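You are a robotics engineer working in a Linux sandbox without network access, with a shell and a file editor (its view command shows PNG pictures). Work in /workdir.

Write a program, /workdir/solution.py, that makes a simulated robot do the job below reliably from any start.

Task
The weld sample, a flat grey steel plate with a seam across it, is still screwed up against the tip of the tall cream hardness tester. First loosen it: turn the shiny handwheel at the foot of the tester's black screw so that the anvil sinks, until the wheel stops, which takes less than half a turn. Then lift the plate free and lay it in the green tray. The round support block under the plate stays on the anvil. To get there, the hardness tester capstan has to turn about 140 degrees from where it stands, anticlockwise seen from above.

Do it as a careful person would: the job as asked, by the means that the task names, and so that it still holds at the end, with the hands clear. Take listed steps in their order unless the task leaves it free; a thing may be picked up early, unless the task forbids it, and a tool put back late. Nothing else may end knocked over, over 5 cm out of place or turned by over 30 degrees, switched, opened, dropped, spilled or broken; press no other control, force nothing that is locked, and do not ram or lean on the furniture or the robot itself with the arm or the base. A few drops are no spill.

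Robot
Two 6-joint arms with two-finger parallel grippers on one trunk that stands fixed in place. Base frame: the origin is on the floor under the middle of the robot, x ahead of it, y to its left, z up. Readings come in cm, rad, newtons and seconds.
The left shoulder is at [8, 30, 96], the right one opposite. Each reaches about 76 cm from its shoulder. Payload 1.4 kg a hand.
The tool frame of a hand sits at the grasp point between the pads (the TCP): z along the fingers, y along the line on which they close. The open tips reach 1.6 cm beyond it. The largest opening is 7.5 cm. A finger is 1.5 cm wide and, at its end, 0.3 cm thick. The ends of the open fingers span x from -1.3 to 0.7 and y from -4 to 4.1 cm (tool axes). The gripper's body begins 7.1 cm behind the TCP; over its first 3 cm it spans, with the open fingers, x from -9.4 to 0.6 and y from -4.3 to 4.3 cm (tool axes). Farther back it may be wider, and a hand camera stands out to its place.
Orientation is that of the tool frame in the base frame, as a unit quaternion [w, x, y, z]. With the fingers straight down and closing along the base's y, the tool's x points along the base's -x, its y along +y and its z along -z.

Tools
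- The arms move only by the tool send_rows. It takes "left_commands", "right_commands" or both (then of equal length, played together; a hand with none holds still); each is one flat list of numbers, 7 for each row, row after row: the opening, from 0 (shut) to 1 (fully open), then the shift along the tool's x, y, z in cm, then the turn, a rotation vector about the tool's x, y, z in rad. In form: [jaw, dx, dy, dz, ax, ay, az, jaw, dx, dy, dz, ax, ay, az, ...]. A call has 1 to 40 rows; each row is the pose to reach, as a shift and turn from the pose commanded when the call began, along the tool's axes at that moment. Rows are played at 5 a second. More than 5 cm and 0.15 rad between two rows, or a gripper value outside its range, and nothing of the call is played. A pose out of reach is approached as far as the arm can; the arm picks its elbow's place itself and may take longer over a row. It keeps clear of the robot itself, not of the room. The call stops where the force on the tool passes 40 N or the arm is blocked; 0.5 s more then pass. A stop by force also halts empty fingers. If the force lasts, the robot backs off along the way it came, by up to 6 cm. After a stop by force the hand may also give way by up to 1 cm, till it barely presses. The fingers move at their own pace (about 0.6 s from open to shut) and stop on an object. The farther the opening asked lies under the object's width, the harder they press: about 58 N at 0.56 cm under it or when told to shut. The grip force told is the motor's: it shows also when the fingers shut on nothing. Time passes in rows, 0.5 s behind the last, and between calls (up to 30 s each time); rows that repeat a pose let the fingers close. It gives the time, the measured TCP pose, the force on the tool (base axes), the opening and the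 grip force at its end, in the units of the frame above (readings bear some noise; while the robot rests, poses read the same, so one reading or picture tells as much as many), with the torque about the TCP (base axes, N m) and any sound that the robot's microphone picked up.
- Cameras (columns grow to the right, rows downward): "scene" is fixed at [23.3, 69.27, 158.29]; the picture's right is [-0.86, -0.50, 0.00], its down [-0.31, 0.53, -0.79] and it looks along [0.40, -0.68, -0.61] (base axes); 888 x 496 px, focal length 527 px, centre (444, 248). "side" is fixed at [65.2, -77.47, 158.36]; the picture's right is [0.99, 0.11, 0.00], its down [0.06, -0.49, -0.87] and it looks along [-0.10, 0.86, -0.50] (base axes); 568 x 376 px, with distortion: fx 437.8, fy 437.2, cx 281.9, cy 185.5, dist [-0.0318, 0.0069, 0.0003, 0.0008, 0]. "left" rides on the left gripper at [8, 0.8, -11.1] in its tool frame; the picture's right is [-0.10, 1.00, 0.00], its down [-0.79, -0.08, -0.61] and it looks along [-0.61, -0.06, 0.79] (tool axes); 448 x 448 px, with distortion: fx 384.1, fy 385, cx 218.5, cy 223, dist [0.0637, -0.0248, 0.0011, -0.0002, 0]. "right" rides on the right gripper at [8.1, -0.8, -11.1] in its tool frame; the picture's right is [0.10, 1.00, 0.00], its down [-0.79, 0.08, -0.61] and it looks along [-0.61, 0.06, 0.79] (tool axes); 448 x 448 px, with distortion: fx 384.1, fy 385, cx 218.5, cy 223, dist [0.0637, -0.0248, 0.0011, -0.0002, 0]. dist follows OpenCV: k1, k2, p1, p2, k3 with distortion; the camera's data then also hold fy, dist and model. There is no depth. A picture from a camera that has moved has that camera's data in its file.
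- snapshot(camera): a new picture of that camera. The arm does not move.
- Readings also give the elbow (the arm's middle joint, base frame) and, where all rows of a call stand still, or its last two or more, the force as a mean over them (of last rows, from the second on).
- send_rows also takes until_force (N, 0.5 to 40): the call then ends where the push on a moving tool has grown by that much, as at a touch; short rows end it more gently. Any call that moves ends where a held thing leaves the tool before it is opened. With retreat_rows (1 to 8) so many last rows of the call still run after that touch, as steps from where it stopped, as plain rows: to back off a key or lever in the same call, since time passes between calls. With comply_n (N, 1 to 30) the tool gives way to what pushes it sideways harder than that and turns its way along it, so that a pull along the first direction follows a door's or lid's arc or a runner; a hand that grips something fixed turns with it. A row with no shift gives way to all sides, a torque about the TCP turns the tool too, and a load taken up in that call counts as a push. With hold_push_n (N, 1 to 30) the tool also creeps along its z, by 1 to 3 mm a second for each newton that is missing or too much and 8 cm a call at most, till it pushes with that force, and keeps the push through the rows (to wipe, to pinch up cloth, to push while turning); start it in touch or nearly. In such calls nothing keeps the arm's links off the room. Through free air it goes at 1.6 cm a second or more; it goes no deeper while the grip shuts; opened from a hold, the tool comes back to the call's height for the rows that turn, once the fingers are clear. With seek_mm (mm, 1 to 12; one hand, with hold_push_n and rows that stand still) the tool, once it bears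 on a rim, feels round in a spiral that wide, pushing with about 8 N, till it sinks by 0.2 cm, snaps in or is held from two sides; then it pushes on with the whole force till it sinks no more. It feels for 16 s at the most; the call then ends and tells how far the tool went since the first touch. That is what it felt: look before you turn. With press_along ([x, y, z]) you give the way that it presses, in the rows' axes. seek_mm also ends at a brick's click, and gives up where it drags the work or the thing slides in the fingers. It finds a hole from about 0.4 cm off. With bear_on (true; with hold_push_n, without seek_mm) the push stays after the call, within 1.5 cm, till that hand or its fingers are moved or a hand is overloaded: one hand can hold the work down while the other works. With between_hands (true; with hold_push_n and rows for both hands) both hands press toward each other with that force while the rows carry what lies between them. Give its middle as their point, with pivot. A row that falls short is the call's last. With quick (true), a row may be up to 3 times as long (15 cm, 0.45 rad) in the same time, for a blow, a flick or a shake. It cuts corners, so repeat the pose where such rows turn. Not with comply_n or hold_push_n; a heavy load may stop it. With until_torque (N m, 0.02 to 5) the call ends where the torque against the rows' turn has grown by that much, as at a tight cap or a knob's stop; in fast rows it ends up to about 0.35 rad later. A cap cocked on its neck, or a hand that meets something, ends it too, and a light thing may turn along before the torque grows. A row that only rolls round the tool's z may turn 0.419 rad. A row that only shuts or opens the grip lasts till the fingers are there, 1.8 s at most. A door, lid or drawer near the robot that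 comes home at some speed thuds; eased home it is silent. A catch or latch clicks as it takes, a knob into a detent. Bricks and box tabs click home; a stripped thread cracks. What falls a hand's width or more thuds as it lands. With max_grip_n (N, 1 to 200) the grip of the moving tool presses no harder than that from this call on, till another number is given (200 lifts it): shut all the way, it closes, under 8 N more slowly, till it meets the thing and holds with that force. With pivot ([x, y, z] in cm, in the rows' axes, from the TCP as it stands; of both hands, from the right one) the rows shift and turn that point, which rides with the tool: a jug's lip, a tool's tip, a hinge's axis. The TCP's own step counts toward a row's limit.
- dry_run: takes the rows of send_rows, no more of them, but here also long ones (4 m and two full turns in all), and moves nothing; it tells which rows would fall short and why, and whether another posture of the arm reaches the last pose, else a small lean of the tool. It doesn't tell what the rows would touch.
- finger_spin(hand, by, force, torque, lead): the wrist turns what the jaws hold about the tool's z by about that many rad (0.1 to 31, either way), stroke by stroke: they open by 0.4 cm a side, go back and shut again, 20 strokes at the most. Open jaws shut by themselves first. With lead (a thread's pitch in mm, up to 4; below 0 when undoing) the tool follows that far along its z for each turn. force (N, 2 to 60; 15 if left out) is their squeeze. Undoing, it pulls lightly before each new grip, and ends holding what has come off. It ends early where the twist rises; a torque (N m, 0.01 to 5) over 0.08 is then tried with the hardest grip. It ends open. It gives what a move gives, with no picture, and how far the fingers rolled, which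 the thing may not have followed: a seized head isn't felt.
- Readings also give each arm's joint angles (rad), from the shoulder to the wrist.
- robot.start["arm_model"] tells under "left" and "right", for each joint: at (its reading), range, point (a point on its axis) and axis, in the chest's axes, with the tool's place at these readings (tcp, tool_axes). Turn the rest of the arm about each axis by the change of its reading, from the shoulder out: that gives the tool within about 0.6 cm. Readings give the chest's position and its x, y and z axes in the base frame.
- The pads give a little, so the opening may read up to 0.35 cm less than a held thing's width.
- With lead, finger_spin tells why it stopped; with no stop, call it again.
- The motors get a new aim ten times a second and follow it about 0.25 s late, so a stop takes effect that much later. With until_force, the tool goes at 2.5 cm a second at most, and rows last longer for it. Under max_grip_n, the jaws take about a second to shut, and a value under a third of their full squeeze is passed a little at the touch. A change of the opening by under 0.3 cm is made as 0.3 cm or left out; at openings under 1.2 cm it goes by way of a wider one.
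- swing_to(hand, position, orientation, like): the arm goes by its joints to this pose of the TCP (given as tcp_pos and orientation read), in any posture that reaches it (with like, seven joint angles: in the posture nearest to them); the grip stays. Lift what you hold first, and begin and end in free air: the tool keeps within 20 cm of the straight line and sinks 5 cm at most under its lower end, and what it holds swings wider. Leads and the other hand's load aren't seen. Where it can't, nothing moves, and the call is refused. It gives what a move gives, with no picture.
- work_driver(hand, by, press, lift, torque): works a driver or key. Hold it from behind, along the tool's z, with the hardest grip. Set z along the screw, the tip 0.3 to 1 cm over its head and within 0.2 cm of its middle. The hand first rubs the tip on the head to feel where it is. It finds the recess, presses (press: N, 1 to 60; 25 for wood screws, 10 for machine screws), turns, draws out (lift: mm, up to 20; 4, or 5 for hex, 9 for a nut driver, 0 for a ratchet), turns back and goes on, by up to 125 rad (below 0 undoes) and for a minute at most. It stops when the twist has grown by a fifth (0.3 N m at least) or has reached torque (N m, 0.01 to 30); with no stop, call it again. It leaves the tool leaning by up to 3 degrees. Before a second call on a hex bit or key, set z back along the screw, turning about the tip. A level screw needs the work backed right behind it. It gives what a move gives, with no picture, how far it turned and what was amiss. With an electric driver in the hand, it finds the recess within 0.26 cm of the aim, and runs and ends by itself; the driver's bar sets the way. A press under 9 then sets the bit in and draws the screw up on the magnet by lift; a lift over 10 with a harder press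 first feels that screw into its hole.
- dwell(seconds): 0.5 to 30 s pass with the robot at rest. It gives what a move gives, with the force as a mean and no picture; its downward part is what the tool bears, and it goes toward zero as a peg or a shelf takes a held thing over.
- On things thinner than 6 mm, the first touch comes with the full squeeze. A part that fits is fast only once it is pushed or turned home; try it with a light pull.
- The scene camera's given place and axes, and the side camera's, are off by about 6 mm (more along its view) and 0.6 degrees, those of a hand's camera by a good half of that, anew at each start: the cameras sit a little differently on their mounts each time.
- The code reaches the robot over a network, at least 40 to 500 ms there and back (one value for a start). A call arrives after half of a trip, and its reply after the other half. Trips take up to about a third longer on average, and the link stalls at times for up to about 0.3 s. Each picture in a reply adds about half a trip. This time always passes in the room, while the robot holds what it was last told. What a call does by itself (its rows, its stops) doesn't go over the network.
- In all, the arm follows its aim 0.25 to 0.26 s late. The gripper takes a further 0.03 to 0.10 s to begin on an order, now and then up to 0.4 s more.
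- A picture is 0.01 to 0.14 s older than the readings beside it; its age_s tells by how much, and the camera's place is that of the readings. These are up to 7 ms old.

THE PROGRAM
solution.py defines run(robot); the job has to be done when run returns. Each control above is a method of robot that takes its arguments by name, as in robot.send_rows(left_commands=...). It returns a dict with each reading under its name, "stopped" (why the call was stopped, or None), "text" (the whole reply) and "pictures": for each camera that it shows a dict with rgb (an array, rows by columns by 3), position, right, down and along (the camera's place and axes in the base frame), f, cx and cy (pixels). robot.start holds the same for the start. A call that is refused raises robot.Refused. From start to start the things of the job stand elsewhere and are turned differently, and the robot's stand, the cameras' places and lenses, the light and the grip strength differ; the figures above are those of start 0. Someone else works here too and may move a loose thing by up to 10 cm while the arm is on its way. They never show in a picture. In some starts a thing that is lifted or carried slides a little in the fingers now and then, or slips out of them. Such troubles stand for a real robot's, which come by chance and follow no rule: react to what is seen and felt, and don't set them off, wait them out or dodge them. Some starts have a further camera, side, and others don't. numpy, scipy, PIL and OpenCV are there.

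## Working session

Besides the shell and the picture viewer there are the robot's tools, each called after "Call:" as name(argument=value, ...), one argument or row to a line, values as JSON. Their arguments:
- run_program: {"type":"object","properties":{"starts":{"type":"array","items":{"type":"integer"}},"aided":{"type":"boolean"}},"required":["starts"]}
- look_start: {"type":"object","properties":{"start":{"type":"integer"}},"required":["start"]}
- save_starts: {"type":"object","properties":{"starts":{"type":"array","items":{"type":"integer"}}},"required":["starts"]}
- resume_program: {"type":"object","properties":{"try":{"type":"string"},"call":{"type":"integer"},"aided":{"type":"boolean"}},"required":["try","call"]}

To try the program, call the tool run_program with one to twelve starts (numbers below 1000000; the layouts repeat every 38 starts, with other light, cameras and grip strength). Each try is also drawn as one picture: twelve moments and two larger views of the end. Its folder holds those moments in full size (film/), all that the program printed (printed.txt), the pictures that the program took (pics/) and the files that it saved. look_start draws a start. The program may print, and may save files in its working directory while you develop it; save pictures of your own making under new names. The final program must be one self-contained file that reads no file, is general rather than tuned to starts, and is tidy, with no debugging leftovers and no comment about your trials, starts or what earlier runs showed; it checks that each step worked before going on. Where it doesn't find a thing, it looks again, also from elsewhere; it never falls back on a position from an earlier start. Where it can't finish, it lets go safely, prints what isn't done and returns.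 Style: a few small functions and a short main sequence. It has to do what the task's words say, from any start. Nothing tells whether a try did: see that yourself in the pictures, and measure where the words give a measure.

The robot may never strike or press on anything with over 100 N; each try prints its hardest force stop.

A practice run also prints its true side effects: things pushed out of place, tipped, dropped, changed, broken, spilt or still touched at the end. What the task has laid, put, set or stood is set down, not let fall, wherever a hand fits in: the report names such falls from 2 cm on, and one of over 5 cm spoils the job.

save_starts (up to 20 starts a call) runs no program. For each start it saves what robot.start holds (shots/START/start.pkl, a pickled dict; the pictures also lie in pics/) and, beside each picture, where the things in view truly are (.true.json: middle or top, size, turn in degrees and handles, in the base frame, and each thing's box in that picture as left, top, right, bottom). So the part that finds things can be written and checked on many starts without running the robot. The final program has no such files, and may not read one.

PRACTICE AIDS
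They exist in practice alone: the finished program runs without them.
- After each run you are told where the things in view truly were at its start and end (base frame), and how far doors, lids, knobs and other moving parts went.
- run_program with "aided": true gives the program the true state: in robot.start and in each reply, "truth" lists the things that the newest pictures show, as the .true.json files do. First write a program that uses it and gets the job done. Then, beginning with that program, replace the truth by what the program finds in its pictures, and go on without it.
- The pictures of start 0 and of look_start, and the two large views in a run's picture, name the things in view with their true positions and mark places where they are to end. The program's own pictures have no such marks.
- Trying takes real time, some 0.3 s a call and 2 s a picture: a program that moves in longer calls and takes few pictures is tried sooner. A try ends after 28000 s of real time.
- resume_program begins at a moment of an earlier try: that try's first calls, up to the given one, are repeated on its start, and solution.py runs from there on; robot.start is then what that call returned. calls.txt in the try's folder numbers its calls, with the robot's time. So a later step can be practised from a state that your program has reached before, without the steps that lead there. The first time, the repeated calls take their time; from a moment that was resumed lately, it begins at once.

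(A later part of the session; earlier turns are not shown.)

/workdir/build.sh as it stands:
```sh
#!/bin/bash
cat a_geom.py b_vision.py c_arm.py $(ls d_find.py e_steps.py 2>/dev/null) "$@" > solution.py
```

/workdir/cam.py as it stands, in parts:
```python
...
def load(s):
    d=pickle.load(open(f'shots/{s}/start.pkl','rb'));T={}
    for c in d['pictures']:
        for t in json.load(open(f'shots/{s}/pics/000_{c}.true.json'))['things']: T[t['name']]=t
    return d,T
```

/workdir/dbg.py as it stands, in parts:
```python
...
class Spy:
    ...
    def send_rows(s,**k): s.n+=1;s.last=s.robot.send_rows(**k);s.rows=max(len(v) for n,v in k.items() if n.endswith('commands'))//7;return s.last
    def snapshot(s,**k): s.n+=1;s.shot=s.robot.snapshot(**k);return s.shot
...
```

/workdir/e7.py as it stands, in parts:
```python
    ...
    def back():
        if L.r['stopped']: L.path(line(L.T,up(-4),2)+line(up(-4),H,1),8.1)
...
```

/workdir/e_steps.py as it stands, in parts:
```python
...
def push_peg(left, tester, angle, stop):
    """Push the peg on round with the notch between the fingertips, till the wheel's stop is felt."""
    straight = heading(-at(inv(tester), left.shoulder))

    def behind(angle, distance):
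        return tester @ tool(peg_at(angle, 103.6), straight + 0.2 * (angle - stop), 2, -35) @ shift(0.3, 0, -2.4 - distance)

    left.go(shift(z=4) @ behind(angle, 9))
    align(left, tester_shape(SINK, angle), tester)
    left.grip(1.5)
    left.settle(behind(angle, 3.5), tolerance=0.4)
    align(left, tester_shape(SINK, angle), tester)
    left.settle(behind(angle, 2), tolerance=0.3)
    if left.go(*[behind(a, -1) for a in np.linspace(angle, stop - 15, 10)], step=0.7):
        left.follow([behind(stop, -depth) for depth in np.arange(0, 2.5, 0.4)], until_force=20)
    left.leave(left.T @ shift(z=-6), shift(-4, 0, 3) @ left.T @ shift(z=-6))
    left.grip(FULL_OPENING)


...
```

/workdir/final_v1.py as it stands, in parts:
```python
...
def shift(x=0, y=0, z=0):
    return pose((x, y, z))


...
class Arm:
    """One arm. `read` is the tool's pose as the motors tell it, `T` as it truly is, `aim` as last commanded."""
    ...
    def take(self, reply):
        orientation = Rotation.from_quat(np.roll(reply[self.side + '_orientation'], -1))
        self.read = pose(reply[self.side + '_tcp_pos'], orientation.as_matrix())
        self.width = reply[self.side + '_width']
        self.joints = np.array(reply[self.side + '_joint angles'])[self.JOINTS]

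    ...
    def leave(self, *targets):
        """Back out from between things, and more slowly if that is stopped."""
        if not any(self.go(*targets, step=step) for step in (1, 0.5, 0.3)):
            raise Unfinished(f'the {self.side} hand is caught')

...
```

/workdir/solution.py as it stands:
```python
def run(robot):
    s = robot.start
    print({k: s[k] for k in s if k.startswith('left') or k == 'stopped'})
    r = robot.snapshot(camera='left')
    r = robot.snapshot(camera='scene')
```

Call:
resume_program(
  try="031_start50",
  call=26,
  aided=true,
)

```text
start 50: the program ran to its end; ended at 42 s after 2 calls; force stops 0; side effects: hardness capstan is still touched; picture: runs/032_start50/film.png
truly, at the start (base frame, cm): hardness tester capstan middle [79.1, 20.1, 100.2], turned to 140.4 degrees (shut 0.0, open 1260.0); weld sample middle [77.0, 20.0, 119.2], turned -180.0 degrees; tested tray inside top [61.9, -14.8, 86.4], turned 179.0 degrees; spring plunger middle [61.2, -31.6, 87.8], turned -90.0 degrees; red plunger pin middle [61.2, -31.6, 90.4], slid to -0.0 (shut 0.0, open 1.8); spring plunger middle [61.2, -24.6, 87.8], turned -90.0 degrees; blue plunger pin middle [61.2, -24.6, 90.4], slid to -0.0 (shut 0.0, open 1.8); spring plunger middle [61.2, -38.6, 87.8], turned -90.0 degrees; yellow plunger pin middle [61.2, -38.6, 90.4], slid to -0.0 (shut 0.0, open 1.8); tested tray middle [61.9, -14.8, 89.0], turned 179.0 degrees; rubber test block middle [61.2, -57.0, 87.2], turned -90.0 degrees; hardness test block middle [69.7, -5.6, 87.5], turned -90.0 degrees; rubber test block middle [61.2, -64.5, 87.2], turned -90.0 degrees
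truly, at the end (base frame, cm): hardness tester capstan middle [79.2, 19.9, 100.2], turned to -0.0 degrees (shut 0.0, open 1260.0); weld sample middle [77.0, 20.0, 118.8], turned -180.0 degrees; tested tray inside top [61.9, -14.8, 86.4], turned 179.0 degrees; hardness tester anvil middle [79.2, 20.0, 107.9], slid to -0.0 (shut 0.0, open 3.5); hardness test block middle [79.2, 20.0, 116.5], turned -180.0 degrees; hardness tester indenter middle [79.2, 20.0, 122.4], slid to -0.0 (shut 0.0, open 0.6); hardness test block middle [78.2, -5.6, 87.5], turned -90.0 degrees; hardness test block middle [69.7, -5.6, 87.5], turned -90.0 degrees; yellow plunger pin middle [61.2, -38.6, 90.4], slid to -0.0 (shut 0.0, open 1.8); red plunger pin middle [61.2, -31.6, 90.4], slid to -0.0 (shut 0.0, open 1.8); spring plunger middle [61.2, -38.6, 87.8], turned -90.0 degrees; hardness tester start button middle [69.6, 16.5, 135.2], slid to -0.0 (shut 0.0, open 0.3); spring plunger middle [61.2, -31.6, 87.8], turned -90.0 degrees; blue plunger pin middle [61.2, -24.6, 90.4], slid to -0.0 (shut 0.0, open 1.8); hardness tester power button middle [69.6, 25.0, 134.7], slid to -0.0 (shut 0.0, open 0.3); spring plunger middle [61.2, -24.6, 87.8], turned -90.0 degrees
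truly, parts that move: hardness tester capstan turns from 0 (shut) to 1260 (open) degrees: 140.4 at the start, -0 to 140.4 on the way, -0 at the end; red plunger pin slides from 0 (shut) to 18 (open) mm: -0 at the start, -0 to -0 on the way, -0 at the end; blue plunger pin slides from 0 (shut) to 18 (open) mm: -0 at the start, -0 to -0 on the way, -0 at the end; yellow plunger pin slides from 0 (shut) to 18 (open) mm: -0 at the start, -0 to -0 on the way, -0 at the end; hardness tester power button slides from 0 (shut) to 3 (open) mm: -0 at the start, -0 to -0 on the way, -0 at the end; hardness tester anvil slides from 0 (shut) to 35 (open) mm: 3.9 at the start, -0 to 3.9 on the way, -0 at the end; hardness tester indenter slides from 0 (shut) to 6 (open) mm: -0 at the start, -0 to -0 on the way, -0 at the end; hardness tester start button slides from 0 (shut) to 3 (open) mm: -0 at the start, -0 to -0 on the way, -0 at the end
{'stopped': "stopped in row 2 (left hand): the force on the tool changed by as much as was asked; the commanded pose now lies on the row's line, as far along as the tool got", 'left_tcp_pos': [78.76, 14.75, 103.08], 'left_orientation': [0.619, -0.164, 0.734, -0.224], 'left_ft_force': [-4.7, 0.9, -0.3], 'left_moment': [0.03, 0.04, -0.08], 'left_width': 1.49, 'left_gripper_force': 0.1, 'left_joint angles': [0.188, 1.122, 0.0, 0.59, -0.009, 1.63, 0.576], 'left_elbow': [31.3, 25.19, 107.51], "left joints allow a turn about the tool's z of": [2.618, -1.396]}
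```

Call:
resume_program(
  try="031_start50",
  call=27,
  aided=true,
)

```text
start 50: the program ran to its end; ended at 45 s after 2 calls; force stops 0; side effects: none; picture: runs/033_start50/film.png
truly, at the start (base frame, cm): hardness tester capstan middle [79.1, 20.1, 100.2], turned to 140.4 degrees (shut 0.0, open 1260.0); weld sample middle [77.0, 20.0, 119.2], turned -180.0 degrees; tested tray inside top [61.9, -14.8, 86.4], turned 179.0 degrees; spring plunger middle [61.2, -31.6, 87.8], turned -90.0 degrees; red plunger pin middle [61.2, -31.6, 90.4], slid to -0.0 (shut 0.0, open 1.8); spring plunger middle [61.2, -24.6, 87.8], turned -90.0 degrees; blue plunger pin middle [61.2, -24.6, 90.4], slid to -0.0 (shut 0.0, open 1.8); spring plunger middle [61.2, -38.6, 87.8], turned -90.0 degrees; yellow plunger pin middle [61.2, -38.6, 90.4], slid to -0.0 (shut 0.0, open 1.8); tested tray middle [61.9, -14.8, 89.0], turned 179.0 degrees; rubber test block middle [61.2, -57.0, 87.2], turned -90.0 degrees; hardness test block middle [69.7, -5.6, 87.5], turned -90.0 degrees; rubber test block middle [61.2, -64.5, 87.2], turned -90.0 degrees
truly, at the end (base frame, cm): hardness tester capstan middle [79.2, 19.9, 100.2], turned to 3.3 degrees (shut 0.0, open 1260.0); weld sample middle [77.0, 20.0, 118.8], turned -180.0 degrees; tested tray inside top [61.9, -14.8, 86.4], turned 179.0 degrees; hardness tester anvil middle [79.2, 20.0, 107.9], slid to 0.01 (shut 0.0, open 3.5); hardness test block middle [79.2, 20.0, 116.5], turned -180.0 degrees; hardness tester indenter middle [79.2, 20.0, 122.4], slid to -0.0 (shut 0.0, open 0.6); hardness tester start button middle [69.6, 16.5, 135.2], slid to -0.0 (shut 0.0, open 0.3); hardness tester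 power button middle [69.6, 25.0, 134.7], slid to -0.0 (shut 0.0, open 0.3); hardness test block middle [69.7, -5.6, 87.5], turned -90.0 degrees; yellow plunger pin middle [61.2, -38.6, 90.4], slid to -0.0 (shut 0.0, open 1.8); red plunger pin middle [61.2, -31.6, 90.4], slid to -0.0 (shut 0.0, open 1.8); hardness test block middle [78.2, -5.6, 87.5], turned -90.0 degrees; spring plunger middle [61.2, -38.6, 87.8], turned -90.0 degrees; spring plunger middle [61.2, -31.6, 87.8], turned -90.0 degrees; blue plunger pin middle [61.2, -24.6, 90.4], slid to -0.0 (shut 0.0, open 1.8); spring plunger middle [61.2, -24.6, 87.8], turned -90.0 degrees
truly, parts that move: hardness tester capstan turns from 0 (shut) to 1260 (open) degrees: 140.4 at the start, -0 to 140.4 on the way, 3.3 at the end; red plunger pin slides from 0 (shut) to 18 (open) mm: -0 at the start, -0 to -0 on the way, -0 at the end; blue plunger pin slides from 0 (shut) to 18 (open) mm: -0 at the start, -0 to -0 on the way, -0 at the end; yellow plunger pin slides from 0 (shut) to 18 (open) mm: -0 at the start, -0 to -0 on the way, -0 at the end; hardness tester anvil slides from 0 (shut) to 35 (open) mm: -0 at the start, -0 to 0.1 on the way, 0.1 at the end; hardness tester indenter slides from 0 (shut) to 6 (open) mm: -0 at the start, -0 to -0 on the way, -0 at the end; hardness tester start button slides from 0 (shut) to 3 (open) mm: -0 at the start, -0 to -0 on the way, -0 at the end; hardness tester power button slides from 0 (shut) to 3 (open) mm: -0 at the start, -0 to -0 on the way, -0 at the end
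{'stopped': None, 'left_tcp_pos': [68.98, 15.52, 105.79], 'left_orientation': [0.62, -0.167, 0.733, -0.226], 'left_ft_force': [2.8, -0.9, -2.8], 'left_moment': [0.06, -0.13, 0.0], 'left_width': 1.49, 'left_gripper_force': 0.1, 'left_joint angles': [0.209, 0.581, 0.0, 1.447, -0.328, 1.656, 0.585], 'left_elbow': [22.1, 26.59, 118.11], "left joints allow a turn about the tool's z of": [2.618, -1.396]}
```

```bash
cd /workdir && cat > xr.py <<'EOF'
import numpy as np
from scipy.spatial.transform import Rotation
MODE='plain'
def ang(robot):
    r=robot.snapshot(camera='left')
    return [t['now'] for t in r['truth'] if 'capstan' in t['name']]
def run(robot):
    s=robot.start
    R=Rotation.from_quat(np.roll(s['left_orientation'],-1)).as_matrix()
    def go(w,*steps):
        r=robot.send_rows(left_commands=[float(x) for p in steps for x in (w/7.5,*p,0,0,0)])
        print(w,np.round(steps[-1],1),r['left_tcp_pos'],r['left_ft_force'],r['left_width'],r['stopped'],ang(robot))
    print(s['left_tcp_pos'],ang(robot))
    w=1.5
    if MODE=='open':
        w=2.3;go(w,(0,0,0))
    if MODE=='lift':
        go(w,R.T@[0,0,.5],R.T@[0,0,1],R.T@[0,0,1.5])
    for k in range(5): go(w,(0,0,-1))
EOF
cp xr.py solution.py
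```

```text
(no output)
```

Call:
resume_program(
  try="031_start50",
  call=26,
  aided=true,
)

```text
start 50: the program ran to its end; ended at 46 s after 11 calls; force stops 0; side effects: none; picture: runs/034_start50/film.png
truly, at the start (base frame, cm): hardness tester capstan middle [79.1, 20.1, 100.2], turned to 140.4 degrees (shut 0.0, open 1260.0); weld sample middle [77.0, 20.0, 119.2], turned -180.0 degrees; tested tray inside top [61.9, -14.8, 86.4], turned 179.0 degrees; spring plunger middle [61.2, -31.6, 87.8], turned -90.0 degrees; red plunger pin middle [61.2, -31.6, 90.4], slid to -0.0 (shut 0.0, open 1.8); spring plunger middle [61.2, -24.6, 87.8], turned -90.0 degrees; blue plunger pin middle [61.2, -24.6, 90.4], slid to -0.0 (shut 0.0, open 1.8); spring plunger middle [61.2, -38.6, 87.8], turned -90.0 degrees; yellow plunger pin middle [61.2, -38.6, 90.4], slid to -0.0 (shut 0.0, open 1.8); tested tray middle [61.9, -14.8, 89.0], turned 179.0 degrees; rubber test block middle [61.2, -57.0, 87.2], turned -90.0 degrees; hardness test block middle [69.7, -5.6, 87.5], turned -90.0 degrees; rubber test block middle [61.2, -64.5, 87.2], turned -90.0 degrees
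truly, at the end (base frame, cm): hardness tester capstan middle [79.2, 19.9, 100.2], turned to -0.0 degrees (shut 0.0, open 1260.0); weld sample middle [77.0, 20.0, 118.8], turned -180.0 degrees; tested tray inside top [61.9, -14.8, 86.4], turned 179.0 degrees; hardness tester anvil middle [79.2, 20.0, 107.9], slid to -0.0 (shut 0.0, open 3.5); hardness test block middle [79.2, 20.0, 116.5], turned -180.0 degrees; hardness tester indenter middle [79.2, 20.0, 122.4], slid to -0.0 (shut 0.0, open 0.6); hardness test block middle [69.7, -5.6, 87.5], turned -90.0 degrees; hardness test block middle [78.2, -5.6, 87.5], turned -90.0 degrees; yellow plunger pin middle [61.2, -38.6, 90.4], slid to -0.0 (shut 0.0, open 1.8); red plunger pin middle [61.2, -31.6, 90.4], slid to -0.0 (shut 0.0, open 1.8); spring plunger middle [61.2, -38.6, 87.8], turned -90.0 degrees; hardness tester start button middle [69.6, 16.5, 135.2], slid to -0.0 (shut 0.0, open 0.3); spring plunger middle [61.2, -31.6, 87.8], turned -90.0 degrees; blue plunger pin middle [61.2, -24.6, 90.4], slid to -0.0 (shut 0.0, open 1.8); hardness tester power button middle [69.6, 25.0, 134.7], slid to -0.0 (shut 0.0, open 0.3); spring plunger middle [61.2, -24.6, 87.8], turned -90.0 degrees
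truly, parts that move: hardness tester capstan turns from 0 (shut) to 1260 (open) degrees: 140.4 at the start, -0 to 140.4 on the way, -0 at the end; red plunger pin slides from 0 (shut) to 18 (open) mm: -0 at the start, -0 to -0 on the way, -0 at the end; blue plunger pin slides from 0 (shut) to 18 (open) mm: -0 at the start, -0 to -0 on the way, -0 at the end; yellow plunger pin slides from 0 (shut) to 18 (open) mm: -0 at the start, -0 to -0 on the way, -0 at the end; hardness tester anvil slides from 0 (shut) to 35 (open) mm: -0 at the start, -0 to -0 on the way, -0 at the end; hardness tester indenter slides from 0 (shut) to 6 (open) mm: -0 at the start, -0 to -0 on the way, -0 at the end; hardness tester start button slides from 0 (shut) to 3 (open) mm: -0 at the start, -0 to -0 on the way, -0 at the end; hardness tester power button slides from 0 (shut) to 3 (open) mm: -0 at the start, -0 to -0 on the way, -0 at the end
[78.76, 14.75, 103.08] [-0.0]
1.5 [ 0  0 -1] [78.05, 14.94, 102.67] [-2.5, 0.3, -1.9] 1.49 None [-0.0]
1.5 [ 0  0 -1] [77.02, 15.03, 101.47] [9.4, -1.8, -0.5] 1.49 None [-0.0]
1.5 [ 0  0 -1] [76.17, 15.18, 101.88] [8.8, -1.7, 0.3] 1.49 None [-0.0]
1.5 [ 0  0 -1] [75.12, 15.3, 101.99] [1.8, -0.2, 0.0] 1.49 None [-0.0]
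1.5 [ 0  0 -1] [74.09, 15.48, 102.21] [8.9, -0.8, 0.1] 1.49 None [-0.0]
```

```bash
cd /workdir && cat > xr.py <<'EOF'

import pickle
def ang(robot):
    r=robot.snapshot(camera='left')
    return [t['now'] for t in r['truth'] if 'capstan' in t['name']]
class P:
    def __init__(s,robot):
        s.start=dict(pickle.load(open('/workdir/shots/12/start.pkl','rb')));s.send_rows=robot.send_rows
def run(robot):
    left=Arm(P(robot),'left');left.take(robot.start);left.opening=1.5
    left.aim=left.read;left.aim_known=False
    T=left.T
    if MODE=='old': left.leave(T @ shift(z=-6), shift(-4, 0, 3) @ T @ shift(z=-6))
    if MODE=='old2': left.leave(T @ shift(z=-2.5))
    if MODE=='lift': left.leave(shift(z=2) @ T, shift(z=3) @ T @ shift(z=-10))
    print(MODE,T[:3,3],left.T[:3,3],ang(robot))
EOF
(cat final_v1.py; echo "MODE='old'"; cat xr.py) > solution.py
```

```text
(no output)
```

Call:
resume_program(
  try="031_start50",
  call=26,
  aided=true,
)

```text
start 50: the program ran to its end; ended at 45 s after 2 calls; force stops 0; side effects: none; picture: runs/035_start50/film.png
truly, at the start (base frame, cm): hardness tester capstan middle [79.1, 20.1, 100.2], turned to 140.4 degrees (shut 0.0, open 1260.0); weld sample middle [77.0, 20.0, 119.2], turned -180.0 degrees; tested tray inside top [61.9, -14.8, 86.4], turned 179.0 degrees; spring plunger middle [61.2, -31.6, 87.8], turned -90.0 degrees; red plunger pin middle [61.2, -31.6, 90.4], slid to -0.0 (shut 0.0, open 1.8); spring plunger middle [61.2, -24.6, 87.8], turned -90.0 degrees; blue plunger pin middle [61.2, -24.6, 90.4], slid to -0.0 (shut 0.0, open 1.8); spring plunger middle [61.2, -38.6, 87.8], turned -90.0 degrees; yellow plunger pin middle [61.2, -38.6, 90.4], slid to -0.0 (shut 0.0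, open 1.8); tested tray middle [61.9, -14.8, 89.0], turned 179.0 degrees; rubber test block middle [61.2, -57.0, 87.2], turned -90.0 degrees; hardness test block middle [69.7, -5.6, 87.5], turned -90.0 degrees; rubber test block middle [61.2, -64.5, 87.2], turned -90.0 degrees
truly, at the end (base frame, cm): hardness tester capstan middle [79.2, 19.9, 100.2], turned to 1.9 degrees (shut 0.0, open 1260.0); weld sample middle [77.0, 20.0, 118.8], turned -180.0 degrees; tested tray inside top [61.9, -14.8, 86.4], turned 179.0 degrees; hardness tester anvil middle [79.2, 20.0, 107.9], slid to 0.01 (shut 0.0, open 3.5); hardness test block middle [79.2, 20.0, 116.5], turned -180.0 degrees; hardness tester indenter middle [79.2, 20.0, 122.4], slid to -0.0 (shut 0.0, open 0.6); hardness tester start button middle [69.6, 16.5, 135.2], slid to -0.0 (shut 0.0, open 0.3); hardness tester power button middle [69.6, 25.0, 134.7], slid to -0.0 (shut 0.0, open 0.3); hardness test block middle [69.7, -5.6, 87.5], turned -90.0 degrees; yellow plunger pin middle [61.2, -38.6, 90.4], slid to -0.0 (shut 0.0, open 1.8); red plunger pin middle [61.2, -31.6, 90.4], slid to -0.0 (shut 0.0, open 1.8); hardness test block middle [78.2, -5.6, 87.5], turned -90.0 degrees; spring plunger middle [61.2, -38.6, 87.8], turned -90.0 degrees; spring plunger middle [61.2, -31.6, 87.8], turned -90.0 degrees; blue plunger pin middle [61.2, -24.6, 90.4], slid to -0.0 (shut 0.0, open 1.8); spring plunger middle [61.2, -24.6, 87.8], turned -90.0 degrees
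truly, parts that move: hardness tester capstan turns from 0 (shut) to 1260 (open) degrees: 140.4 at the start, -0 to 140.4 on the way, 1.9 at the end; red plunger pin slides from 0 (shut) to 18 (open) mm: -0 at the start, -0 to -0 on the way, -0 at the end; blue plunger pin slides from 0 (shut) to 18 (open) mm: -0 at the start, -0 to -0 on the way, -0 at the end; yellow plunger pin slides from 0 (shut) to 18 (open) mm: -0 at the start, -0 to -0 on the way, -0 at the end; hardness tester anvil slides from 0 (shut) to 35 (open) mm: -0 at the start, -0 to 0.1 on the way, 0.1 at the end; hardness tester indenter slides from 0 (shut) to 6 (open) mm: -0 at the start, -0 to -0 on the way, -0 at the end; hardness tester start button slides from 0 (shut) to 3 (open) mm: -0 at the start, -0 to -0 on the way, -0 at the end; hardness tester power button slides from 0 (shut) to 3 (open) mm: -0 at the start, -0 to -0 on the way, -0 at the end
old [ 78.76  14.75 103.08] [ 68.96  15.22 105.99] [1.9]
```

```bash
cd /workdir && (cat final_v1.py; echo "MODE='lift'"; cat xr.py) > solution.py
```

```text
(no output)
```

Call:
resume_program(
  try="031_start50",
  call=26,
  aided=true,
)

```text
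start 50: the program ran to its end; ended at 45 s after 2 calls; force stops 0; side effects: none; picture: runs/036_start50/film.png
truly, at the start (base frame, cm): hardness tester capstan middle [79.1, 20.1, 100.2], turned to 140.4 degrees (shut 0.0, open 1260.0); weld sample middle [77.0, 20.0, 119.2], turned -180.0 degrees; tested tray inside top [61.9, -14.8, 86.4], turned 179.0 degrees; spring plunger middle [61.2, -31.6, 87.8], turned -90.0 degrees; red plunger pin middle [61.2, -31.6, 90.4], slid to -0.0 (shut 0.0, open 1.8); spring plunger middle [61.2, -24.6, 87.8], turned -90.0 degrees; blue plunger pin middle [61.2, -24.6, 90.4], slid to -0.0 (shut 0.0, open 1.8); spring plunger middle [61.2, -38.6, 87.8], turned -90.0 degrees; yellow plunger pin middle [61.2, -38.6, 90.4], slid to -0.0 (shut 0.0, open 1.8); tested tray middle [61.9, -14.8, 89.0], turned 179.0 degrees; rubber test block middle [61.2, -57.0, 87.2], turned -90.0 degrees; hardness test block middle [69.7, -5.6, 87.5], turned -90.0 degrees; rubber test block middle [61.2, -64.5, 87.2], turned -90.0 degrees
truly, at the end (base frame, cm): hardness tester capstan middle [79.2, 19.9, 100.2], turned to -0.0 degrees (shut 0.0, open 1260.0); weld sample middle [77.0, 20.0, 118.8], turned -180.0 degrees; tested tray inside top [61.9, -14.8, 86.4], turned 179.0 degrees; hardness tester anvil middle [79.2, 20.0, 107.9], slid to -0.0 (shut 0.0, open 3.5); hardness test block middle [79.2, 20.0, 116.5], turned -180.0 degrees; hardness tester indenter middle [79.2, 20.0, 122.4], slid to -0.0 (shut 0.0, open 0.6); hardness test block middle [69.7, -5.6, 87.5], turned -90.0 degrees; hardness tester start button middle [69.6, 16.5, 135.2], slid to -0.0 (shut 0.0, open 0.3); yellow plunger pin middle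 [61.2, -38.6, 90.4], slid to -0.0 (shut 0.0, open 1.8); red plunger pin middle [61.2, -31.6, 90.4], slid to -0.0 (shut 0.0, open 1.8); hardness tester power button middle [69.6, 25.0, 134.7], slid to -0.0 (shut 0.0, open 0.3); hardness test block middle [78.2, -5.6, 87.5], turned -90.0 degrees; spring plunger middle [61.2, -38.6, 87.8], turned -90.0 degrees; spring plunger middle [61.2, -31.6, 87.8], turned -90.0 degrees; blue plunger pin middle [61.2, -24.6, 90.4], slid to -0.0 (shut 0.0, open 1.8); spring plunger middle [61.2, -24.6, 87.8], turned -90.0 degrees
truly, parts that move: hardness tester capstan turns from 0 (shut) to 1260 (open) degrees: 140.4 at the start, -0 to 140.4 on the way, -0 at the end; red plunger pin slides from 0 (shut) to 18 (open) mm: -0 at the start, -0 to -0 on the way, -0 at the end; blue plunger pin slides from 0 (shut) to 18 (open) mm: -0 at the start, -0 to -0 on the way, -0 at the end; yellow plunger pin slides from 0 (shut) to 18 (open) mm: -0 at the start, -0 to -0 on the way, -0 at the end; hardness tester anvil slides from 0 (shut) to 35 (open) mm: -0 at the start, -0 to -0 on the way, -0 at the end; hardness tester indenter slides from 0 (shut) to 6 (open) mm: -0 at the start, -0 to -0 on the way, -0 at the end; hardness tester start button slides from 0 (shut) to 3 (open) mm: -0 at the start, -0 to -0 on the way, -0 at the end; hardness tester power button slides from 0 (shut) to 3 (open) mm: -0 at the start, -0 to -0 on the way, -0 at the end
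lift [ 78.76  14.75 103.08] [ 68.77  15.86 105.56] [-0.0]
```

```bash
cd /workdir && python3 - <<'EOF'
s=open('e_steps.py').read()
old="    left.leave(left.T @ shift(z=-6), shift(-4, 0, 3) @ left.T @ shift(z=-6))\n"
assert old in s
s=s.replace(old,"    left.leave(shift(z=2) @ left.T @ shift(z=-0.7), shift(z=3) @ left.T @ shift(z=-10))\n")
old='''    """Push the peg on round with the notch between the fingertips, till the wheel's stop is felt."""
'''
assert old in s
s=s.replace(old,'''    """Push the peg on round with the notch between the fingertips, till the wheel's stop is felt.

    The hand leaves upward, so that it does not draw the wheel back.
    """
''')
open('e_steps.py','w').write(s)
EOF
./build.sh dbg.py
```

```text
(no output)
```

Call:
run_program(
  starts=[50,76,78,79,81,83,86,87],
  aided=true,
)

```text
start 50: the program ran to its end; ended at 243 s after 148 calls; force stops 0; side effects: none; picture: runs/037_start50/film.png
truly, at the start (base frame, cm): hardness tester capstan middle [79.1, 20.1, 100.2], turned to 140.4 degrees (shut 0.0, open 1260.0); weld sample middle [77.0, 20.0, 119.2], turned -180.0 degrees; tested tray inside top [61.9, -14.8, 86.4], turned 179.0 degrees; spring plunger middle [61.2, -31.6, 87.8], turned -90.0 degrees; red plunger pin middle [61.2, -31.6, 90.4], slid to -0.0 (shut 0.0, open 1.8); spring plunger middle [61.2, -24.6, 87.8], turned -90.0 degrees; blue plunger pin middle [61.2, -24.6, 90.4], slid to -0.0 (shut 0.0, open 1.8); spring plunger middle [61.2, -38.6, 87.8], turned -90.0 degrees; yellow plunger pin middle [61.2, -38.6, 90.4], slid to -0.0 (shut 0.0, open 1.8); tested tray middle [61.9, -14.8, 89.0], turned 179.0 degrees; rubber test block middle [61.2, -57.0, 87.2], turned -90.0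 degrees; hardness test block middle [69.7, -5.6, 87.5], turned -90.0 degrees; rubber test block middle [61.2, -64.5, 87.2], turned -90.0 degrees
truly, at the end (base frame, cm): hardness tester capstan middle [79.2, 19.9, 100.2], turned to 2.2 degrees (shut 0.0, open 1260.0); weld sample middle [62.3, -16.8, 87.2], turned 177.0 degrees; tested tray inside top [61.9, -16.5, 86.4], turned 180.0 degrees; yellow plunger pin middle [61.2, -38.6, 90.4], slid to -0.0 (shut 0.0, open 1.8); red plunger pin middle [61.2, -31.6, 90.4], slid to -0.0 (shut 0.0, open 1.8); spring plunger middle [61.2, -38.6, 87.8], turned -90.0 degrees; spring plunger middle [61.2, -31.6, 87.8], turned -90.0 degrees; blue plunger pin middle [61.2, -24.6, 90.4], slid to -0.0 (shut 0.0, open 1.8); spring plunger middle [61.2, -24.6, 87.8], turned -90.0 degrees; tested tray middle [61.9, -16.5, 89.0], turned 180.0 degrees; rubber test block middle [61.2, -57.0, 87.2], turned -90.0 degrees; rubber test block middle [61.2, -64.5, 87.2], turned -90.0 degrees
truly, parts that move: hardness tester capstan turns from 0 (shut) to 1260 (open) degrees: 140.4 at the start, 2.2 to 140.4 on the way, 2.2 at the end; red plunger pin slides from 0 (shut) to 18 (open) mm: -0 at the start, -0 to -0 on the way, -0 at the end; blue plunger pin slides from 0 (shut) to 18 (open) mm: -0 at the start, -0 to -0 on the way, -0 at the end; yellow plunger pin slides from 0 (shut) to 18 (open) mm: -0 at the start, -0 to -0 on the way, -0 at the end; hardness tester power button slides from 0 (shut) to 3 (open) mm: -0 at the start, -0 to -0 on the way, -0 at the end; hardness tester anvil slides from 0 (shut) to 35 (open) mm: 3.9 at the start, 0.1 to 3.9 on the way, 0.1 at the end; hardness tester indenter slides from 0 (shut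) to 6 (open) mm: -0 at the start, -0 to -0 on the way, -0 at the end; hardness tester start button slides from 0 (shut) to 3 (open) mm: -0 at the start, -0 to -0 on the way, -0 at the end

start 76: the program ran to its end; ended at 179 s after 87 calls; force stops 0; side effects: none; picture: runs/037_start76/film.png
truly, at the start (base frame, cm): hardness tester capstan middle [79.1, 20.1, 100.2], turned to 140.4 degrees (shut 0.0, open 1260.0); weld sample middle [77.0, 20.0, 119.2], turned -180.0 degrees; tested tray inside top [59.8, -6.0, 86.4], turned -23.0 degrees; spring plunger middle [65.8, -33.0, 87.8], turned -90.0 degrees; yellow plunger pin middle [65.8, -33.0, 90.4], slid to -0.0 (shut 0.0, open 1.8); spring plunger middle [65.8, -26.0, 87.8], turned -90.0 degrees; red plunger pin middle [65.8, -26.0, 90.4], slid to -0.0 (shut 0.0, open 1.8); spring plunger middle [65.8, -19.0, 87.8], turned -90.0 degrees; blue plunger pin middle [65.8, -19.0, 90.4], slid to -0.0 (shut 0.0, open 1.8); tested tray middle [59.8, -6.0, 89.0], turned -23.0 degrees; rubber test block middle [61.2, -64.5, 87.2], turned -90.0 degrees
truly, at the end (base frame, cm): hardness tester capstan middle [79.2, 19.9, 100.2], turned to -0.0 degrees (shut 0.0, open 1260.0); weld sample middle [60.0, -6.0, 87.2], turned 156.0 degrees; tested tray inside top [59.8, -6.0, 86.4], turned -23.0 degrees; yellow plunger pin middle [65.8, -33.0, 90.4], slid to -0.0 (shut 0.0, open 1.8); spring plunger middle [65.8, -33.0, 87.8], turned -90.0 degrees; red plunger pin middle [65.8, -26.0, 90.4], slid to -0.0 (shut 0.0, open 1.8); spring plunger middle [65.8, -26.0, 87.8], turned -90.0 degrees; rubber test block middle [61.2, -57.0, 87.2], turned -90.0 degrees; blue plunger pin middle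 [65.8, -19.0, 90.4], slid to -0.0 (shut 0.0, open 1.8); spring plunger middle [65.8, -19.0, 87.8], turned -90.0 degrees; rubber test block middle [61.2, -64.5, 87.2], turned -90.0 degrees; tested tray middle [59.8, -6.0, 89.0], turned -23.0 degrees
truly, parts that move: hardness tester capstan turns from 0 (shut) to 1260 (open) degrees: 140.4 at the start, -0 to 140.4 on the way, -0 at the end; yellow plunger pin slides from 0 (shut) to 18 (open) mm: -0 at the start, -0 to -0 on the way, -0 at the end; red plunger pin slides from 0 (shut) to 18 (open) mm: -0 at the start, -0 to -0 on the way, -0 at the end; blue plunger pin slides from 0 (shut) to 18 (open) mm: -0 at the start, -0 to -0 on the way, -0 at the end; hardness tester anvil slides from 0 (shut) to 35 (open) mm: 3.9 at the start, -0 to 3.9 on the way, -0 at the end; hardness tester power button slides from 0 (shut) to 3 (open) mm: -0 at the start, -0 to -0 on the way, -0 at the end; hardness tester indenter slides from 0 (shut) to 6 (open) mm: -0 at the start, -0 to -0 on the way, -0 at the end; hardness tester start button slides from 0 (shut) to 3 (open) mm: -0 at the start, -0 to -0 on the way, -0 at the end

start 78: the program ran to its end; ended at 153 s after 93 calls; force stops 1, the hardest at 40 N; side effects: none; picture: runs/037_start78/film.png
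truly, at the start (base frame, cm): hardness tester capstan middle [74.1, 5.1, 100.2], turned to 140.4 degrees (shut 0.0, open 1260.0); weld sample middle [72.0, 5.0, 119.2], turned -180.0 degrees; tested tray inside top [56.9, -36.8, 86.4], turned 179.0 degrees; tested tray middle [56.9, -36.8, 89.0], turned 179.0 degrees; spring plunger middle [56.2, -46.6, 87.8], turned -90.0 degrees; blue plunger pin middle [56.2, -46.6, 90.4], slid to -0.0 (shut 0.0, open 1.8); hardness test block middle [64.7, -27.6, 87.5], turned -90.0 degrees; spring plunger middle [56.2, -53.6, 87.8], turned -90.0 degrees; red plunger pin middle [56.2, -53.6, 90.4], slid to -0.0 (shut 0.0, open 1.8); hardness test block middle [73.2, -27.6, 87.5], turned -90.0 degrees; spring plunger middle [56.2, -60.6, 87.8], turned -90.0 degrees; yellow plunger pin middle [56.2, -60.6, 90.4], slid to -0.0 (shut 0.0, open 1.8)
truly, at the end (base frame, cm): hardness tester capstan middle [74.2, 4.9, 100.2], turned to -0.0 degrees (shut 0.0, open 1260.0); weld sample middle [56.7, -36.1, 87.2], turned -180.0 degrees; tested tray inside top [56.9, -36.6, 86.4], turned 178.0 degrees; tested tray middle [56.9, -36.6, 89.0], turned 178.0 degrees; blue plunger pin middle [56.2, -46.6, 90.4], slid to -0.0 (shut 0.0, open 1.8); spring plunger middle [56.2, -46.6, 87.8], turned -90.0 degrees; red plunger pin middle [56.2, -53.6, 90.4], slid to -0.0 (shut 0.0, open 1.8); spring plunger middle [56.2, -53.6, 87.8], turned -90.0 degrees; yellow plunger pin middle [56.2, -60.6, 90.4], slid to -0.0 (shut 0.0, open 1.8); hardness test block middle [64.7, -27.6, 87.5], turned -90.0 degrees; spring plunger middle [56.2, -60.6, 87.8], turned -90.0 degrees; hardness test block middle [73.2, -27.6, 87.5], turned -90.0 degrees
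truly, parts that move: hardness tester capstan turns from 0 (shut) to 1260 (open) degrees: 140.4 at the start, -0 to 140.4 on the way, -0 at the end; blue plunger pin slides from 0 (shut) to 18 (open) mm: -0 at the start, -0 to -0 on the way, -0 at the end; red plunger pin slides from 0 (shut) to 18 (open) mm: -0 at the start, -0 to -0 on the way, -0 at the end; yellow plunger pin slides from 0 (shut) to 18 (open) mm: -0 at the start, -0 to -0 on the way, -0 at the end; hardness tester anvil slides from 0 (shut) to 35 (open) mm: 3.9 at the start, -0 to 3.9 on the way, -0 at the end; hardness tester indenter slides from 0 (shut) to 6 (open) mm: -0 at the start, -0 to -0 on the way, -0 at the end; hardness tester power button slides from 0 (shut) to 3 (open) mm: -0 at the start, -0 to -0 on the way, -0 at the end; hardness tester start button slides from 0 (shut) to 3 (open) mm: -0 at the start, -0 to -0 on the way, -0 at the end

start 79: the program ran to its end; ended at 321 s after 175 calls; force stops 0; side effects: none; picture: runs/037_start79/film.png
truly, at the start (base frame, cm): hardness tester capstan middle [74.1, 25.1, 100.2], turned to 140.4 degrees (shut 0.0, open 1260.0); weld sample middle [72.0, 25.0, 119.2], turned -180.0 degrees; tested tray inside top [56.9, -19.6, 86.4], turned 179.0 degrees; spring plunger middle [56.2, -29.4, 87.8], turned -90.0 degrees; blue plunger pin middle [56.2, -29.4, 90.4], slid to -0.0 (shut 0.0, open 1.8); spring plunger middle [56.2, -36.4, 87.8], turned -90.0 degrees; red plunger pin middle [56.2, -36.4, 90.4], slid to -0.0 (shut 0.0, open 1.8); tested tray middle [56.9, -19.6, 89.0], turned 179.0 degrees; spring plunger middle [56.2, -43.4, 87.8], turned -90.0 degrees; yellow plunger pin middle [56.2,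 -43.4, 90.4], slid to -0.0 (shut 0.0, open 1.8); rubber test block middle [56.2, -52.0, 87.2], turned -90.0 degrees; hardness test block middle [64.7, -10.4, 87.5], turned -90.0 degrees; hardness test block middle [73.2, -10.4, 87.5], turned -90.0 degrees; hardness tester anvil middle [74.2, 25.0, 108.3], slid to 0.39 (shut 0.0, open 3.5); rubber test block middle [56.2, -67.0, 87.2], turned -90.0 degrees; spring tester zero button middle [78.4, -27.0, 107.8], slid to -0.0 (shut 0.0, open 0.3)
truly, at the end (base frame, cm): hardness tester capstan middle [74.2, 24.9, 100.2], turned to -0.0 degrees (shut 0.0, open 1260.0); weld sample middle [56.8, -19.9, 87.2], turned 179.0 degrees; tested tray inside top [56.9, -19.6, 86.4], turned 179.0 degrees; red plunger pin middle [56.2, -36.4, 90.4], slid to -0.0 (shut 0.0, open 1.8); blue plunger pin middle [56.2, -29.4, 90.4], slid to -0.0 (shut 0.0, open 1.8); yellow plunger pin middle [56.2, -43.4, 90.4], slid to -0.0 (shut 0.0, open 1.8); spring plunger middle [56.2, -36.4, 87.8], turned -90.0 degrees; spring plunger middle [56.2, -29.4, 87.8], turned -90.0 degrees; spring plunger middle [56.2, -43.4, 87.8], turned -90.0 degrees; rubber test block middle [56.2, -52.0, 87.2], turned -90.0 degrees; tested tray middle [56.9, -19.6, 89.0], turned 179.0 degrees; rubber test block middle [56.2, -59.5, 87.2], turned -90.0 degrees; rubber test block middle [56.2, -67.0, 87.2], turned -90.0 degrees; hardness tester anvil middle [74.2, 25.0, 107.9], slid to -0.0 (shut 0.0, open 3.5); hardness test block middle [64.7, -10.4, 87.5], turned -90.0 degrees; hardness test block middle [74.2, 25.0, 116.5], turned -180.0 degrees
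truly, parts that move: hardness tester capstan turns from 0 (shut) to 1260 (open) degrees: 140.4 at the start, -0 to 140.4 on the way, -0 at the end; blue plunger pin slides from 0 (shut) to 18 (open) mm: -0 at the start, -0 to -0 on the way, -0 at the end; red plunger pin slides from 0 (shut) to 18 (open) mm: -0 at the start, -0 to -0 on the way, -0 at the end; yellow plunger pin slides from 0 (shut) to 18 (open) mm: -0 at the start, -0 to -0 on the way, -0 at the end; hardness tester anvil slides from 0 (shut) to 35 (open) mm: 3.9 at the start, -0 to 3.9 on the way, -0 at the end; spring tester zero button slides from 0 (shut) to 3 (open) mm: -0 at the start, -0 to -0 on the way, -0 at the end; hardness tester power button slides from 0 (shut) to 3 (open) mm: -0 at the start, -0 to -0 on the way, -0 at the end; hardness tester indenter slides from 0 (shut) to 6 (open) mm: -0 at the start, -0 to -0 on the way, -0 at the end

start 81: the program ran to its end; ended at 163 s after 87 calls; force stops 1, the hardest at 40 N; side effects: none; picture: runs/037_start81/film.png
truly, at the start (base frame, cm): hardness tester capstan middle [79.1, 20.1, 100.2], turned to 140.4 degrees (shut 0.0, open 1260.0); weld sample middle [77.0, 20.0, 119.2], turned -180.0 degrees; tested tray inside top [56.1, -13.7, 86.4], turned 90.0 degrees; spring plunger middle [61.2, -28.9, 87.8], turned -90.0 degrees; blue plunger pin middle [61.2, -28.9, 90.4], slid to -0.0 (shut 0.0, open 1.8); spring plunger middle [61.2, -35.9, 87.8], turned -90.0 degrees; red plunger pin middle [61.2, -35.9, 90.4], slid to -0.0 (shut 0.0, open 1.8); tested tray middle [56.1, -13.7, 89.0], turned 90.0 degrees; spring plunger middle [61.2, -42.9, 87.8], turned -90.0 degrees; rubber test block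 middle [61.2, -57.0, 87.2], turned -90.0 degrees; hardness test block middle [69.7, -9.9, 87.5], turned -90.0 degrees; rubber test block middle [61.2, -64.5, 87.2], turned -90.0 degrees; hardness test block middle [78.2, -9.9, 87.5], turned -90.0 degrees
truly, at the end (base frame, cm): hardness tester capstan middle [79.2, 19.9, 100.2], turned to -0.0 degrees (shut 0.0, open 1260.0); weld sample middle [56.2, -13.5, 87.2], turned -92.0 degrees; tested tray inside top [56.1, -13.7, 86.4], turned 90.0 degrees; red plunger pin middle [61.2, -35.9, 90.4], slid to -0.0 (shut 0.0, open 1.8); yellow plunger pin middle [61.2, -42.9, 90.4], slid to -0.0 (shut 0.0, open 1.8); blue plunger pin middle [61.2, -28.9, 90.4], slid to -0.0 (shut 0.0, open 1.8); spring plunger middle [61.2, -35.9, 87.8], turned -90.0 degrees; spring plunger middle [61.2, -42.9, 87.8], turned -90.0 degrees; spring plunger middle [61.2, -28.9, 87.8], turned -90.0 degrees; tested tray middle [56.1, -13.7, 89.0], turned 90.0 degrees; rubber test block middle [61.2, -57.0, 87.2], turned -90.0 degrees; rubber test block middle [61.2, -64.5, 87.2], turned -90.0 degrees
truly, parts that move: hardness tester capstan turns from 0 (shut) to 1260 (open) degrees: 140.4 at the start, -0 to 140.4 on the way, -0 at the end; blue plunger pin slides from 0 (shut) to 18 (open) mm: -0 at the start, -0 to -0 on the way, -0 at the end; red plunger pin slides from 0 (shut) to 18 (open) mm: -0 at the start, -0 to -0 on the way, -0 at the end; hardness tester anvil slides from 0 (shut) to 35 (open) mm: 3.9 at the start, -0 to 3.9 on the way, -0 at the end; hardness tester indenter slides from 0 (shut) to 6 (open) mm: -0 at the start, -0 to -0 on the way, -0 at the end; hardness tester power button slides from 0 (shut) to 3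 (open) mm: -0 at the start, -0 to -0 on the way, -0 at the end; hardness tester start button slides from 0 (shut) to 3 (open) mm: -0 at the start, -0 to -0 on the way, -0 at the end; yellow plunger pin slides from 0 (shut) to 18 (open) mm: -0 at the start, -0 to -0 on the way, -0 at the end

start 83: the program ran to its end; ended at 151 s after 88 calls; force stops 0; side effects: none; picture: runs/037_start83/film.png
truly, at the start (base frame, cm): hardness tester capstan middle [74.1, 5.1, 100.2], turned to 140.4 degrees (shut 0.0, open 1260.0); weld sample middle [72.0, 5.0, 119.2], turned -180.0 degrees; tested tray inside top [56.9, -31.8, 86.4], turned 179.0 degrees; tested tray middle [56.9, -31.8, 89.0], turned 179.0 degrees; spring plunger middle [56.2, -41.6, 87.8], turned -90.0 degrees; blue plunger pin middle [56.2, -41.6, 90.4], slid to -0.0 (shut 0.0, open 1.8); spring plunger middle [56.2, -48.6, 87.8], turned -90.0 degrees; red plunger pin middle [56.2, -48.6, 90.4], slid to -0.0 (shut 0.0, open 1.8); hardness test block middle [64.7, -22.6, 87.5], turned -90.0 degrees; spring plunger middle [56.2, -55.6, 87.8], turned -90.0 degrees; yellow plunger pin middle [56.2, -55.6, 90.4], slid to -0.0 (shut 0.0, open 1.8); hardness test block middle [73.2, -22.6, 87.5], turned -90.0 degrees; spring tester power button middle [78.4, -42.8, 107.5], slid to -0.0 (shut 0.0, open 0.3)
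truly, at the end (base frame, cm): hardness tester capstan middle [74.2, 4.9, 100.2], turned to -0.0 degrees (shut 0.0, open 1260.0); weld sample middle [57.4, -31.6, 87.2], turned -180.0 degrees; tested tray inside top [56.9, -31.8, 86.4], turned 179.0 degrees; blue plunger pin middle [56.2, -41.6, 90.4], slid to -0.0 (shut 0.0, open 1.8); spring plunger middle [56.2, -41.6, 87.8], turned -90.0 degrees; tested tray middle [56.9, -31.8, 89.0], turned 179.0 degrees; red plunger pin middle [56.2, -48.6, 90.4], slid to -0.0 (shut 0.0, open 1.8); spring plunger middle [56.2, -48.6, 87.8], turned -90.0 degrees; yellow plunger pin middle [56.2, -55.6, 90.4], slid to -0.0 (shut 0.0, open 1.8); spring plunger middle [56.2, -55.6, 87.8], turned -90.0 degrees; hardness test block middle [64.7, -22.6, 87.5], turned -90.0 degrees; hardness test block middle [73.2, -22.6, 87.5], turned -90.0 degrees
truly, parts that move: hardness tester capstan turns from 0 (shut) to 1260 (open) degrees: 140.4 at the start, -0 to 140.4 on the way, -0 at the end; blue plunger pin slides from 0 (shut) to 18 (open) mm: -0 at the start, -0 to -0 on the way, -0 at the end; red plunger pin slides from 0 (shut) to 18 (open) mm: -0 at the start, -0 to -0 on the way, -0 at the end; yellow plunger pin slides from 0 (shut) to 18 (open) mm: -0 at the start, -0 to -0 on the way, -0 at the end; spring tester power button slides from 0 (shut) to 3 (open) mm: -0 at the start, -0 to -0 on the way, -0 at the end; hardness tester anvil slides from 0 (shut) to 35 (open) mm: 3.9 at the start, -0 to 3.9 on the way, -0 at the end; hardness tester power button slides from 0 (shut) to 3 (open) mm: -0 at the start, -0 to -0 on the way, -0 at the end; hardness tester indenter slides from 0 (shut) to 6 (open) mm: -0 at the start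, -0 to -0 on the way, -0 at the end

start 86: the program ran to its end; ended at 209 s after 108 calls; force stops 0; side effects: none; picture: runs/037_start86/film.png
truly, at the start (base frame, cm): hardness tester capstan middle [74.1, 20.1, 100.2], turned to 140.4 degrees (shut 0.0, open 1260.0); weld sample middle [72.0, 20.0, 119.2], turned -180.0 degrees; tested tray inside top [53.6, -15.9, 86.4], turned 87.0 degrees; spring plunger middle [56.2, -27.6, 87.8], turned -90.0 degrees; blue plunger pin middle [56.2, -27.6, 90.4], slid to -0.0 (shut 0.0, open 1.8); spring plunger middle [56.2, -34.6, 87.8], turned -90.0 degrees; red plunger pin middle [56.2, -34.6, 90.4], slid to -0.0 (shut 0.0, open 1.8); spring plunger middle [56.2, -41.6, 87.8], turned -90.0 degrees; tested tray middle [53.6, -15.9, 89.0], turned 87.0 degrees; yellow plunger pin middle [56.2, -41.6, 90.4], slid to -0.0 (shut 0.0, open 1.8); hardness test block middle [64.7, -8.6, 87.5], turned -90.0 degrees; hardness test block middle [73.2, -8.6, 87.5], turned -90.0 degrees; hardness tester anvil middle [74.2, 20.0, 108.3], slid to 0.39 (shut 0.0, open 3.5); spring tester power button middle [78.4, -27.8, 107.5], slid to -0.0 (shut 0.0, open 0.3); spring tester zero button middle [78.4, -32.0, 107.8], slid to -0.0 (shut 0.0, open 0.3); rubber test block middle [56.2, -72.0, 87.2], turned -90.0 degrees
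truly, at the end (base frame, cm): hardness tester capstan middle [74.2, 19.9, 100.2], turned to -0.0 degrees (shut 0.0, open 1260.0); weld sample middle [53.6, -17.2, 87.2], turned -93.0 degrees; tested tray inside top [53.5, -17.3, 86.4], turned 86.0 degrees; red plunger pin middle [56.2, -34.6, 90.4], slid to -0.0 (shut 0.0, open 1.8); yellow plunger pin middle [56.2, -41.6, 90.4], slid to -0.0 (shut 0.0, open 1.8); blue plunger pin middle [56.2, -27.6, 90.4], slid to -0.0 (shut 0.0, open 1.8); spring plunger middle [56.2, -34.6, 87.8], turned -90.0 degrees; spring plunger middle [56.2, -41.6, 87.8], turned -90.0 degrees; spring plunger middle [56.2, -27.6, 87.8], turned -90.0 degrees; tested tray middle [53.5, -17.3, 89.0], turned 86.0 degrees; rubber test block middle [56.2, -57.0, 87.2], turned -90.0 degrees; hardness tester anvil middle [74.2, 20.0, 107.9], slid to -0.0 (shut 0.0, open 3.5); hardness test block middle [64.7, -8.6, 87.5], turned -90.0 degrees; rubber test block middle [56.2, -72.0, 87.2], turned -90.0 degrees
truly, parts that move: hardness tester capstan turns from 0 (shut) to 1260 (open) degrees: 140.4 at the start, -0 to 140.4 on the way, -0 at the end; blue plunger pin slides from 0 (shut) to 18 (open) mm: -0 at the start, -0 to -0 on the way, -0 at the end; red plunger pin slides from 0 (shut) to 18 (open) mm: -0 at the start, -0 to -0 on the way, -0 at the end; yellow plunger pin slides from 0 (shut) to 18 (open) mm: -0 at the start, -0 to -0 on the way, -0 at the end; hardness tester anvil slides from 0 (shut) to 35 (open) mm: 3.9 at the start, -0 to 3.9 on the way, -0 at the end; spring tester power button slides from 0 (shut) to 3 (open) mm: -0 at the start, -0 to -0 on the way, -0 at the end; spring tester zero button slides from 0 (shut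) to 3 (open) mm: -0 at the start, -0 to -0 on the way, -0 at the end; hardness tester power button slides from 0 (shut) to 3 (open) mm: -0 at the start, -0 to -0 on the way, -0 at the end

start 87: the program ran to its end; ended at 189 s after 110 calls; force stops 0; side effects: none; picture: runs/037_start87/film.png
truly, at the start (base frame, cm): hardness tester capstan middle [74.1, 5.1, 100.2], turned to 140.4 degrees (shut 0.0, open 1260.0); weld sample middle [72.0, 5.0, 119.2], turned -180.0 degrees; tested tray inside top [55.1, -22.4, 86.4], turned 91.0 degrees; tested tray middle [55.1, -22.4, 89.0], turned 91.0 degrees; spring plunger middle [61.5, -34.0, 87.8], turned -90.0 degrees; blue plunger pin middle [61.5, -34.0, 90.4], slid to -0.0 (shut 0.0, open 1.8); spring plunger middle [61.5, -41.0, 87.8], turned -90.0 degrees; red plunger pin middle [61.5, -41.0, 90.4], slid to -0.0 (shut 0.0, open 1.8); spring plunger middle [61.5, -48.0, 87.8], turned -90.0 degrees; yellow plunger pin middle [61.5, -48.0, 90.4], slid to -0.0 (shut 0.0, open 1.8); hardness test block middle [70.0, -15.0, 87.5], turned -90.0 degrees; hardness test block middle [78.5, -15.0, 87.5], turned -90.0 degrees; spring tester power button middle [78.4, -42.8, 107.5], slid to -0.0 (shut 0.0, open 0.3)
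truly, at the end (base frame, cm): hardness tester capstan middle [74.2, 4.9, 100.2], turned to -0.0 degrees (shut 0.0, open 1260.0); weld sample middle [55.1, -22.5, 87.2], turned -88.0 degrees; tested tray inside top [55.1, -22.4, 86.4], turned 91.0 degrees; tested tray middle [55.1, -22.4, 89.0], turned 91.0 degrees; blue plunger pin middle [61.5, -34.0, 90.4], slid to -0.0 (shut 0.0, open 1.8); red plunger pin middle [61.5, -41.0, 90.4], slid to -0.0 (shut 0.0, open 1.8); spring plunger middle [61.5, -34.0, 87.8], turned -90.0 degrees; spring plunger middle [61.5, -41.0, 87.8], turned -90.0 degrees; yellow plunger pin middle [61.5, -48.0, 90.4], slid to -0.0 (shut 0.0, open 1.8); spring plunger middle [61.5, -48.0, 87.8], turned -90.0 degrees; hardness test block middle [70.0, -15.0, 87.5], turned -90.0 degrees; rubber test block middle [56.2, -72.0, 87.2], turned -90.0 degrees
truly, parts that move: hardness tester capstan turns from 0 (shut) to 1260 (open) degrees: 140.4 at the start, -0 to 140.4 on the way, -0 at the end; blue plunger pin slides from 0 (shut) to 18 (open) mm: -0 at the start, -0 to -0 on the way, -0 at the end; red plunger pin slides from 0 (shut) to 18 (open) mm: -0 at the start, -0 to -0 on the way, -0 at the end; yellow plunger pin slides from 0 (shut) to 18 (open) mm: -0 at the start, -0 to -0 on the way, -0 at the end; spring tester power button slides from 0 (shut) to 3 (open) mm: -0 at the start, -0 to -0 on the way, -0 at the end; hardness tester anvil slides from 0 (shut) to 35 (open) mm: 3.9 at the start, -0 to 3.9 on the way, -0 at the end; hardness tester indenter slides from 0 (shut) to 6 (open) mm: -0 at the start, -0 to -0 on the way, -0 at the end; hardness tester power button slides from 0 (shut) to 3 (open) mm: -0 at the start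, -0 to -0 on the way, -0 at the end
```

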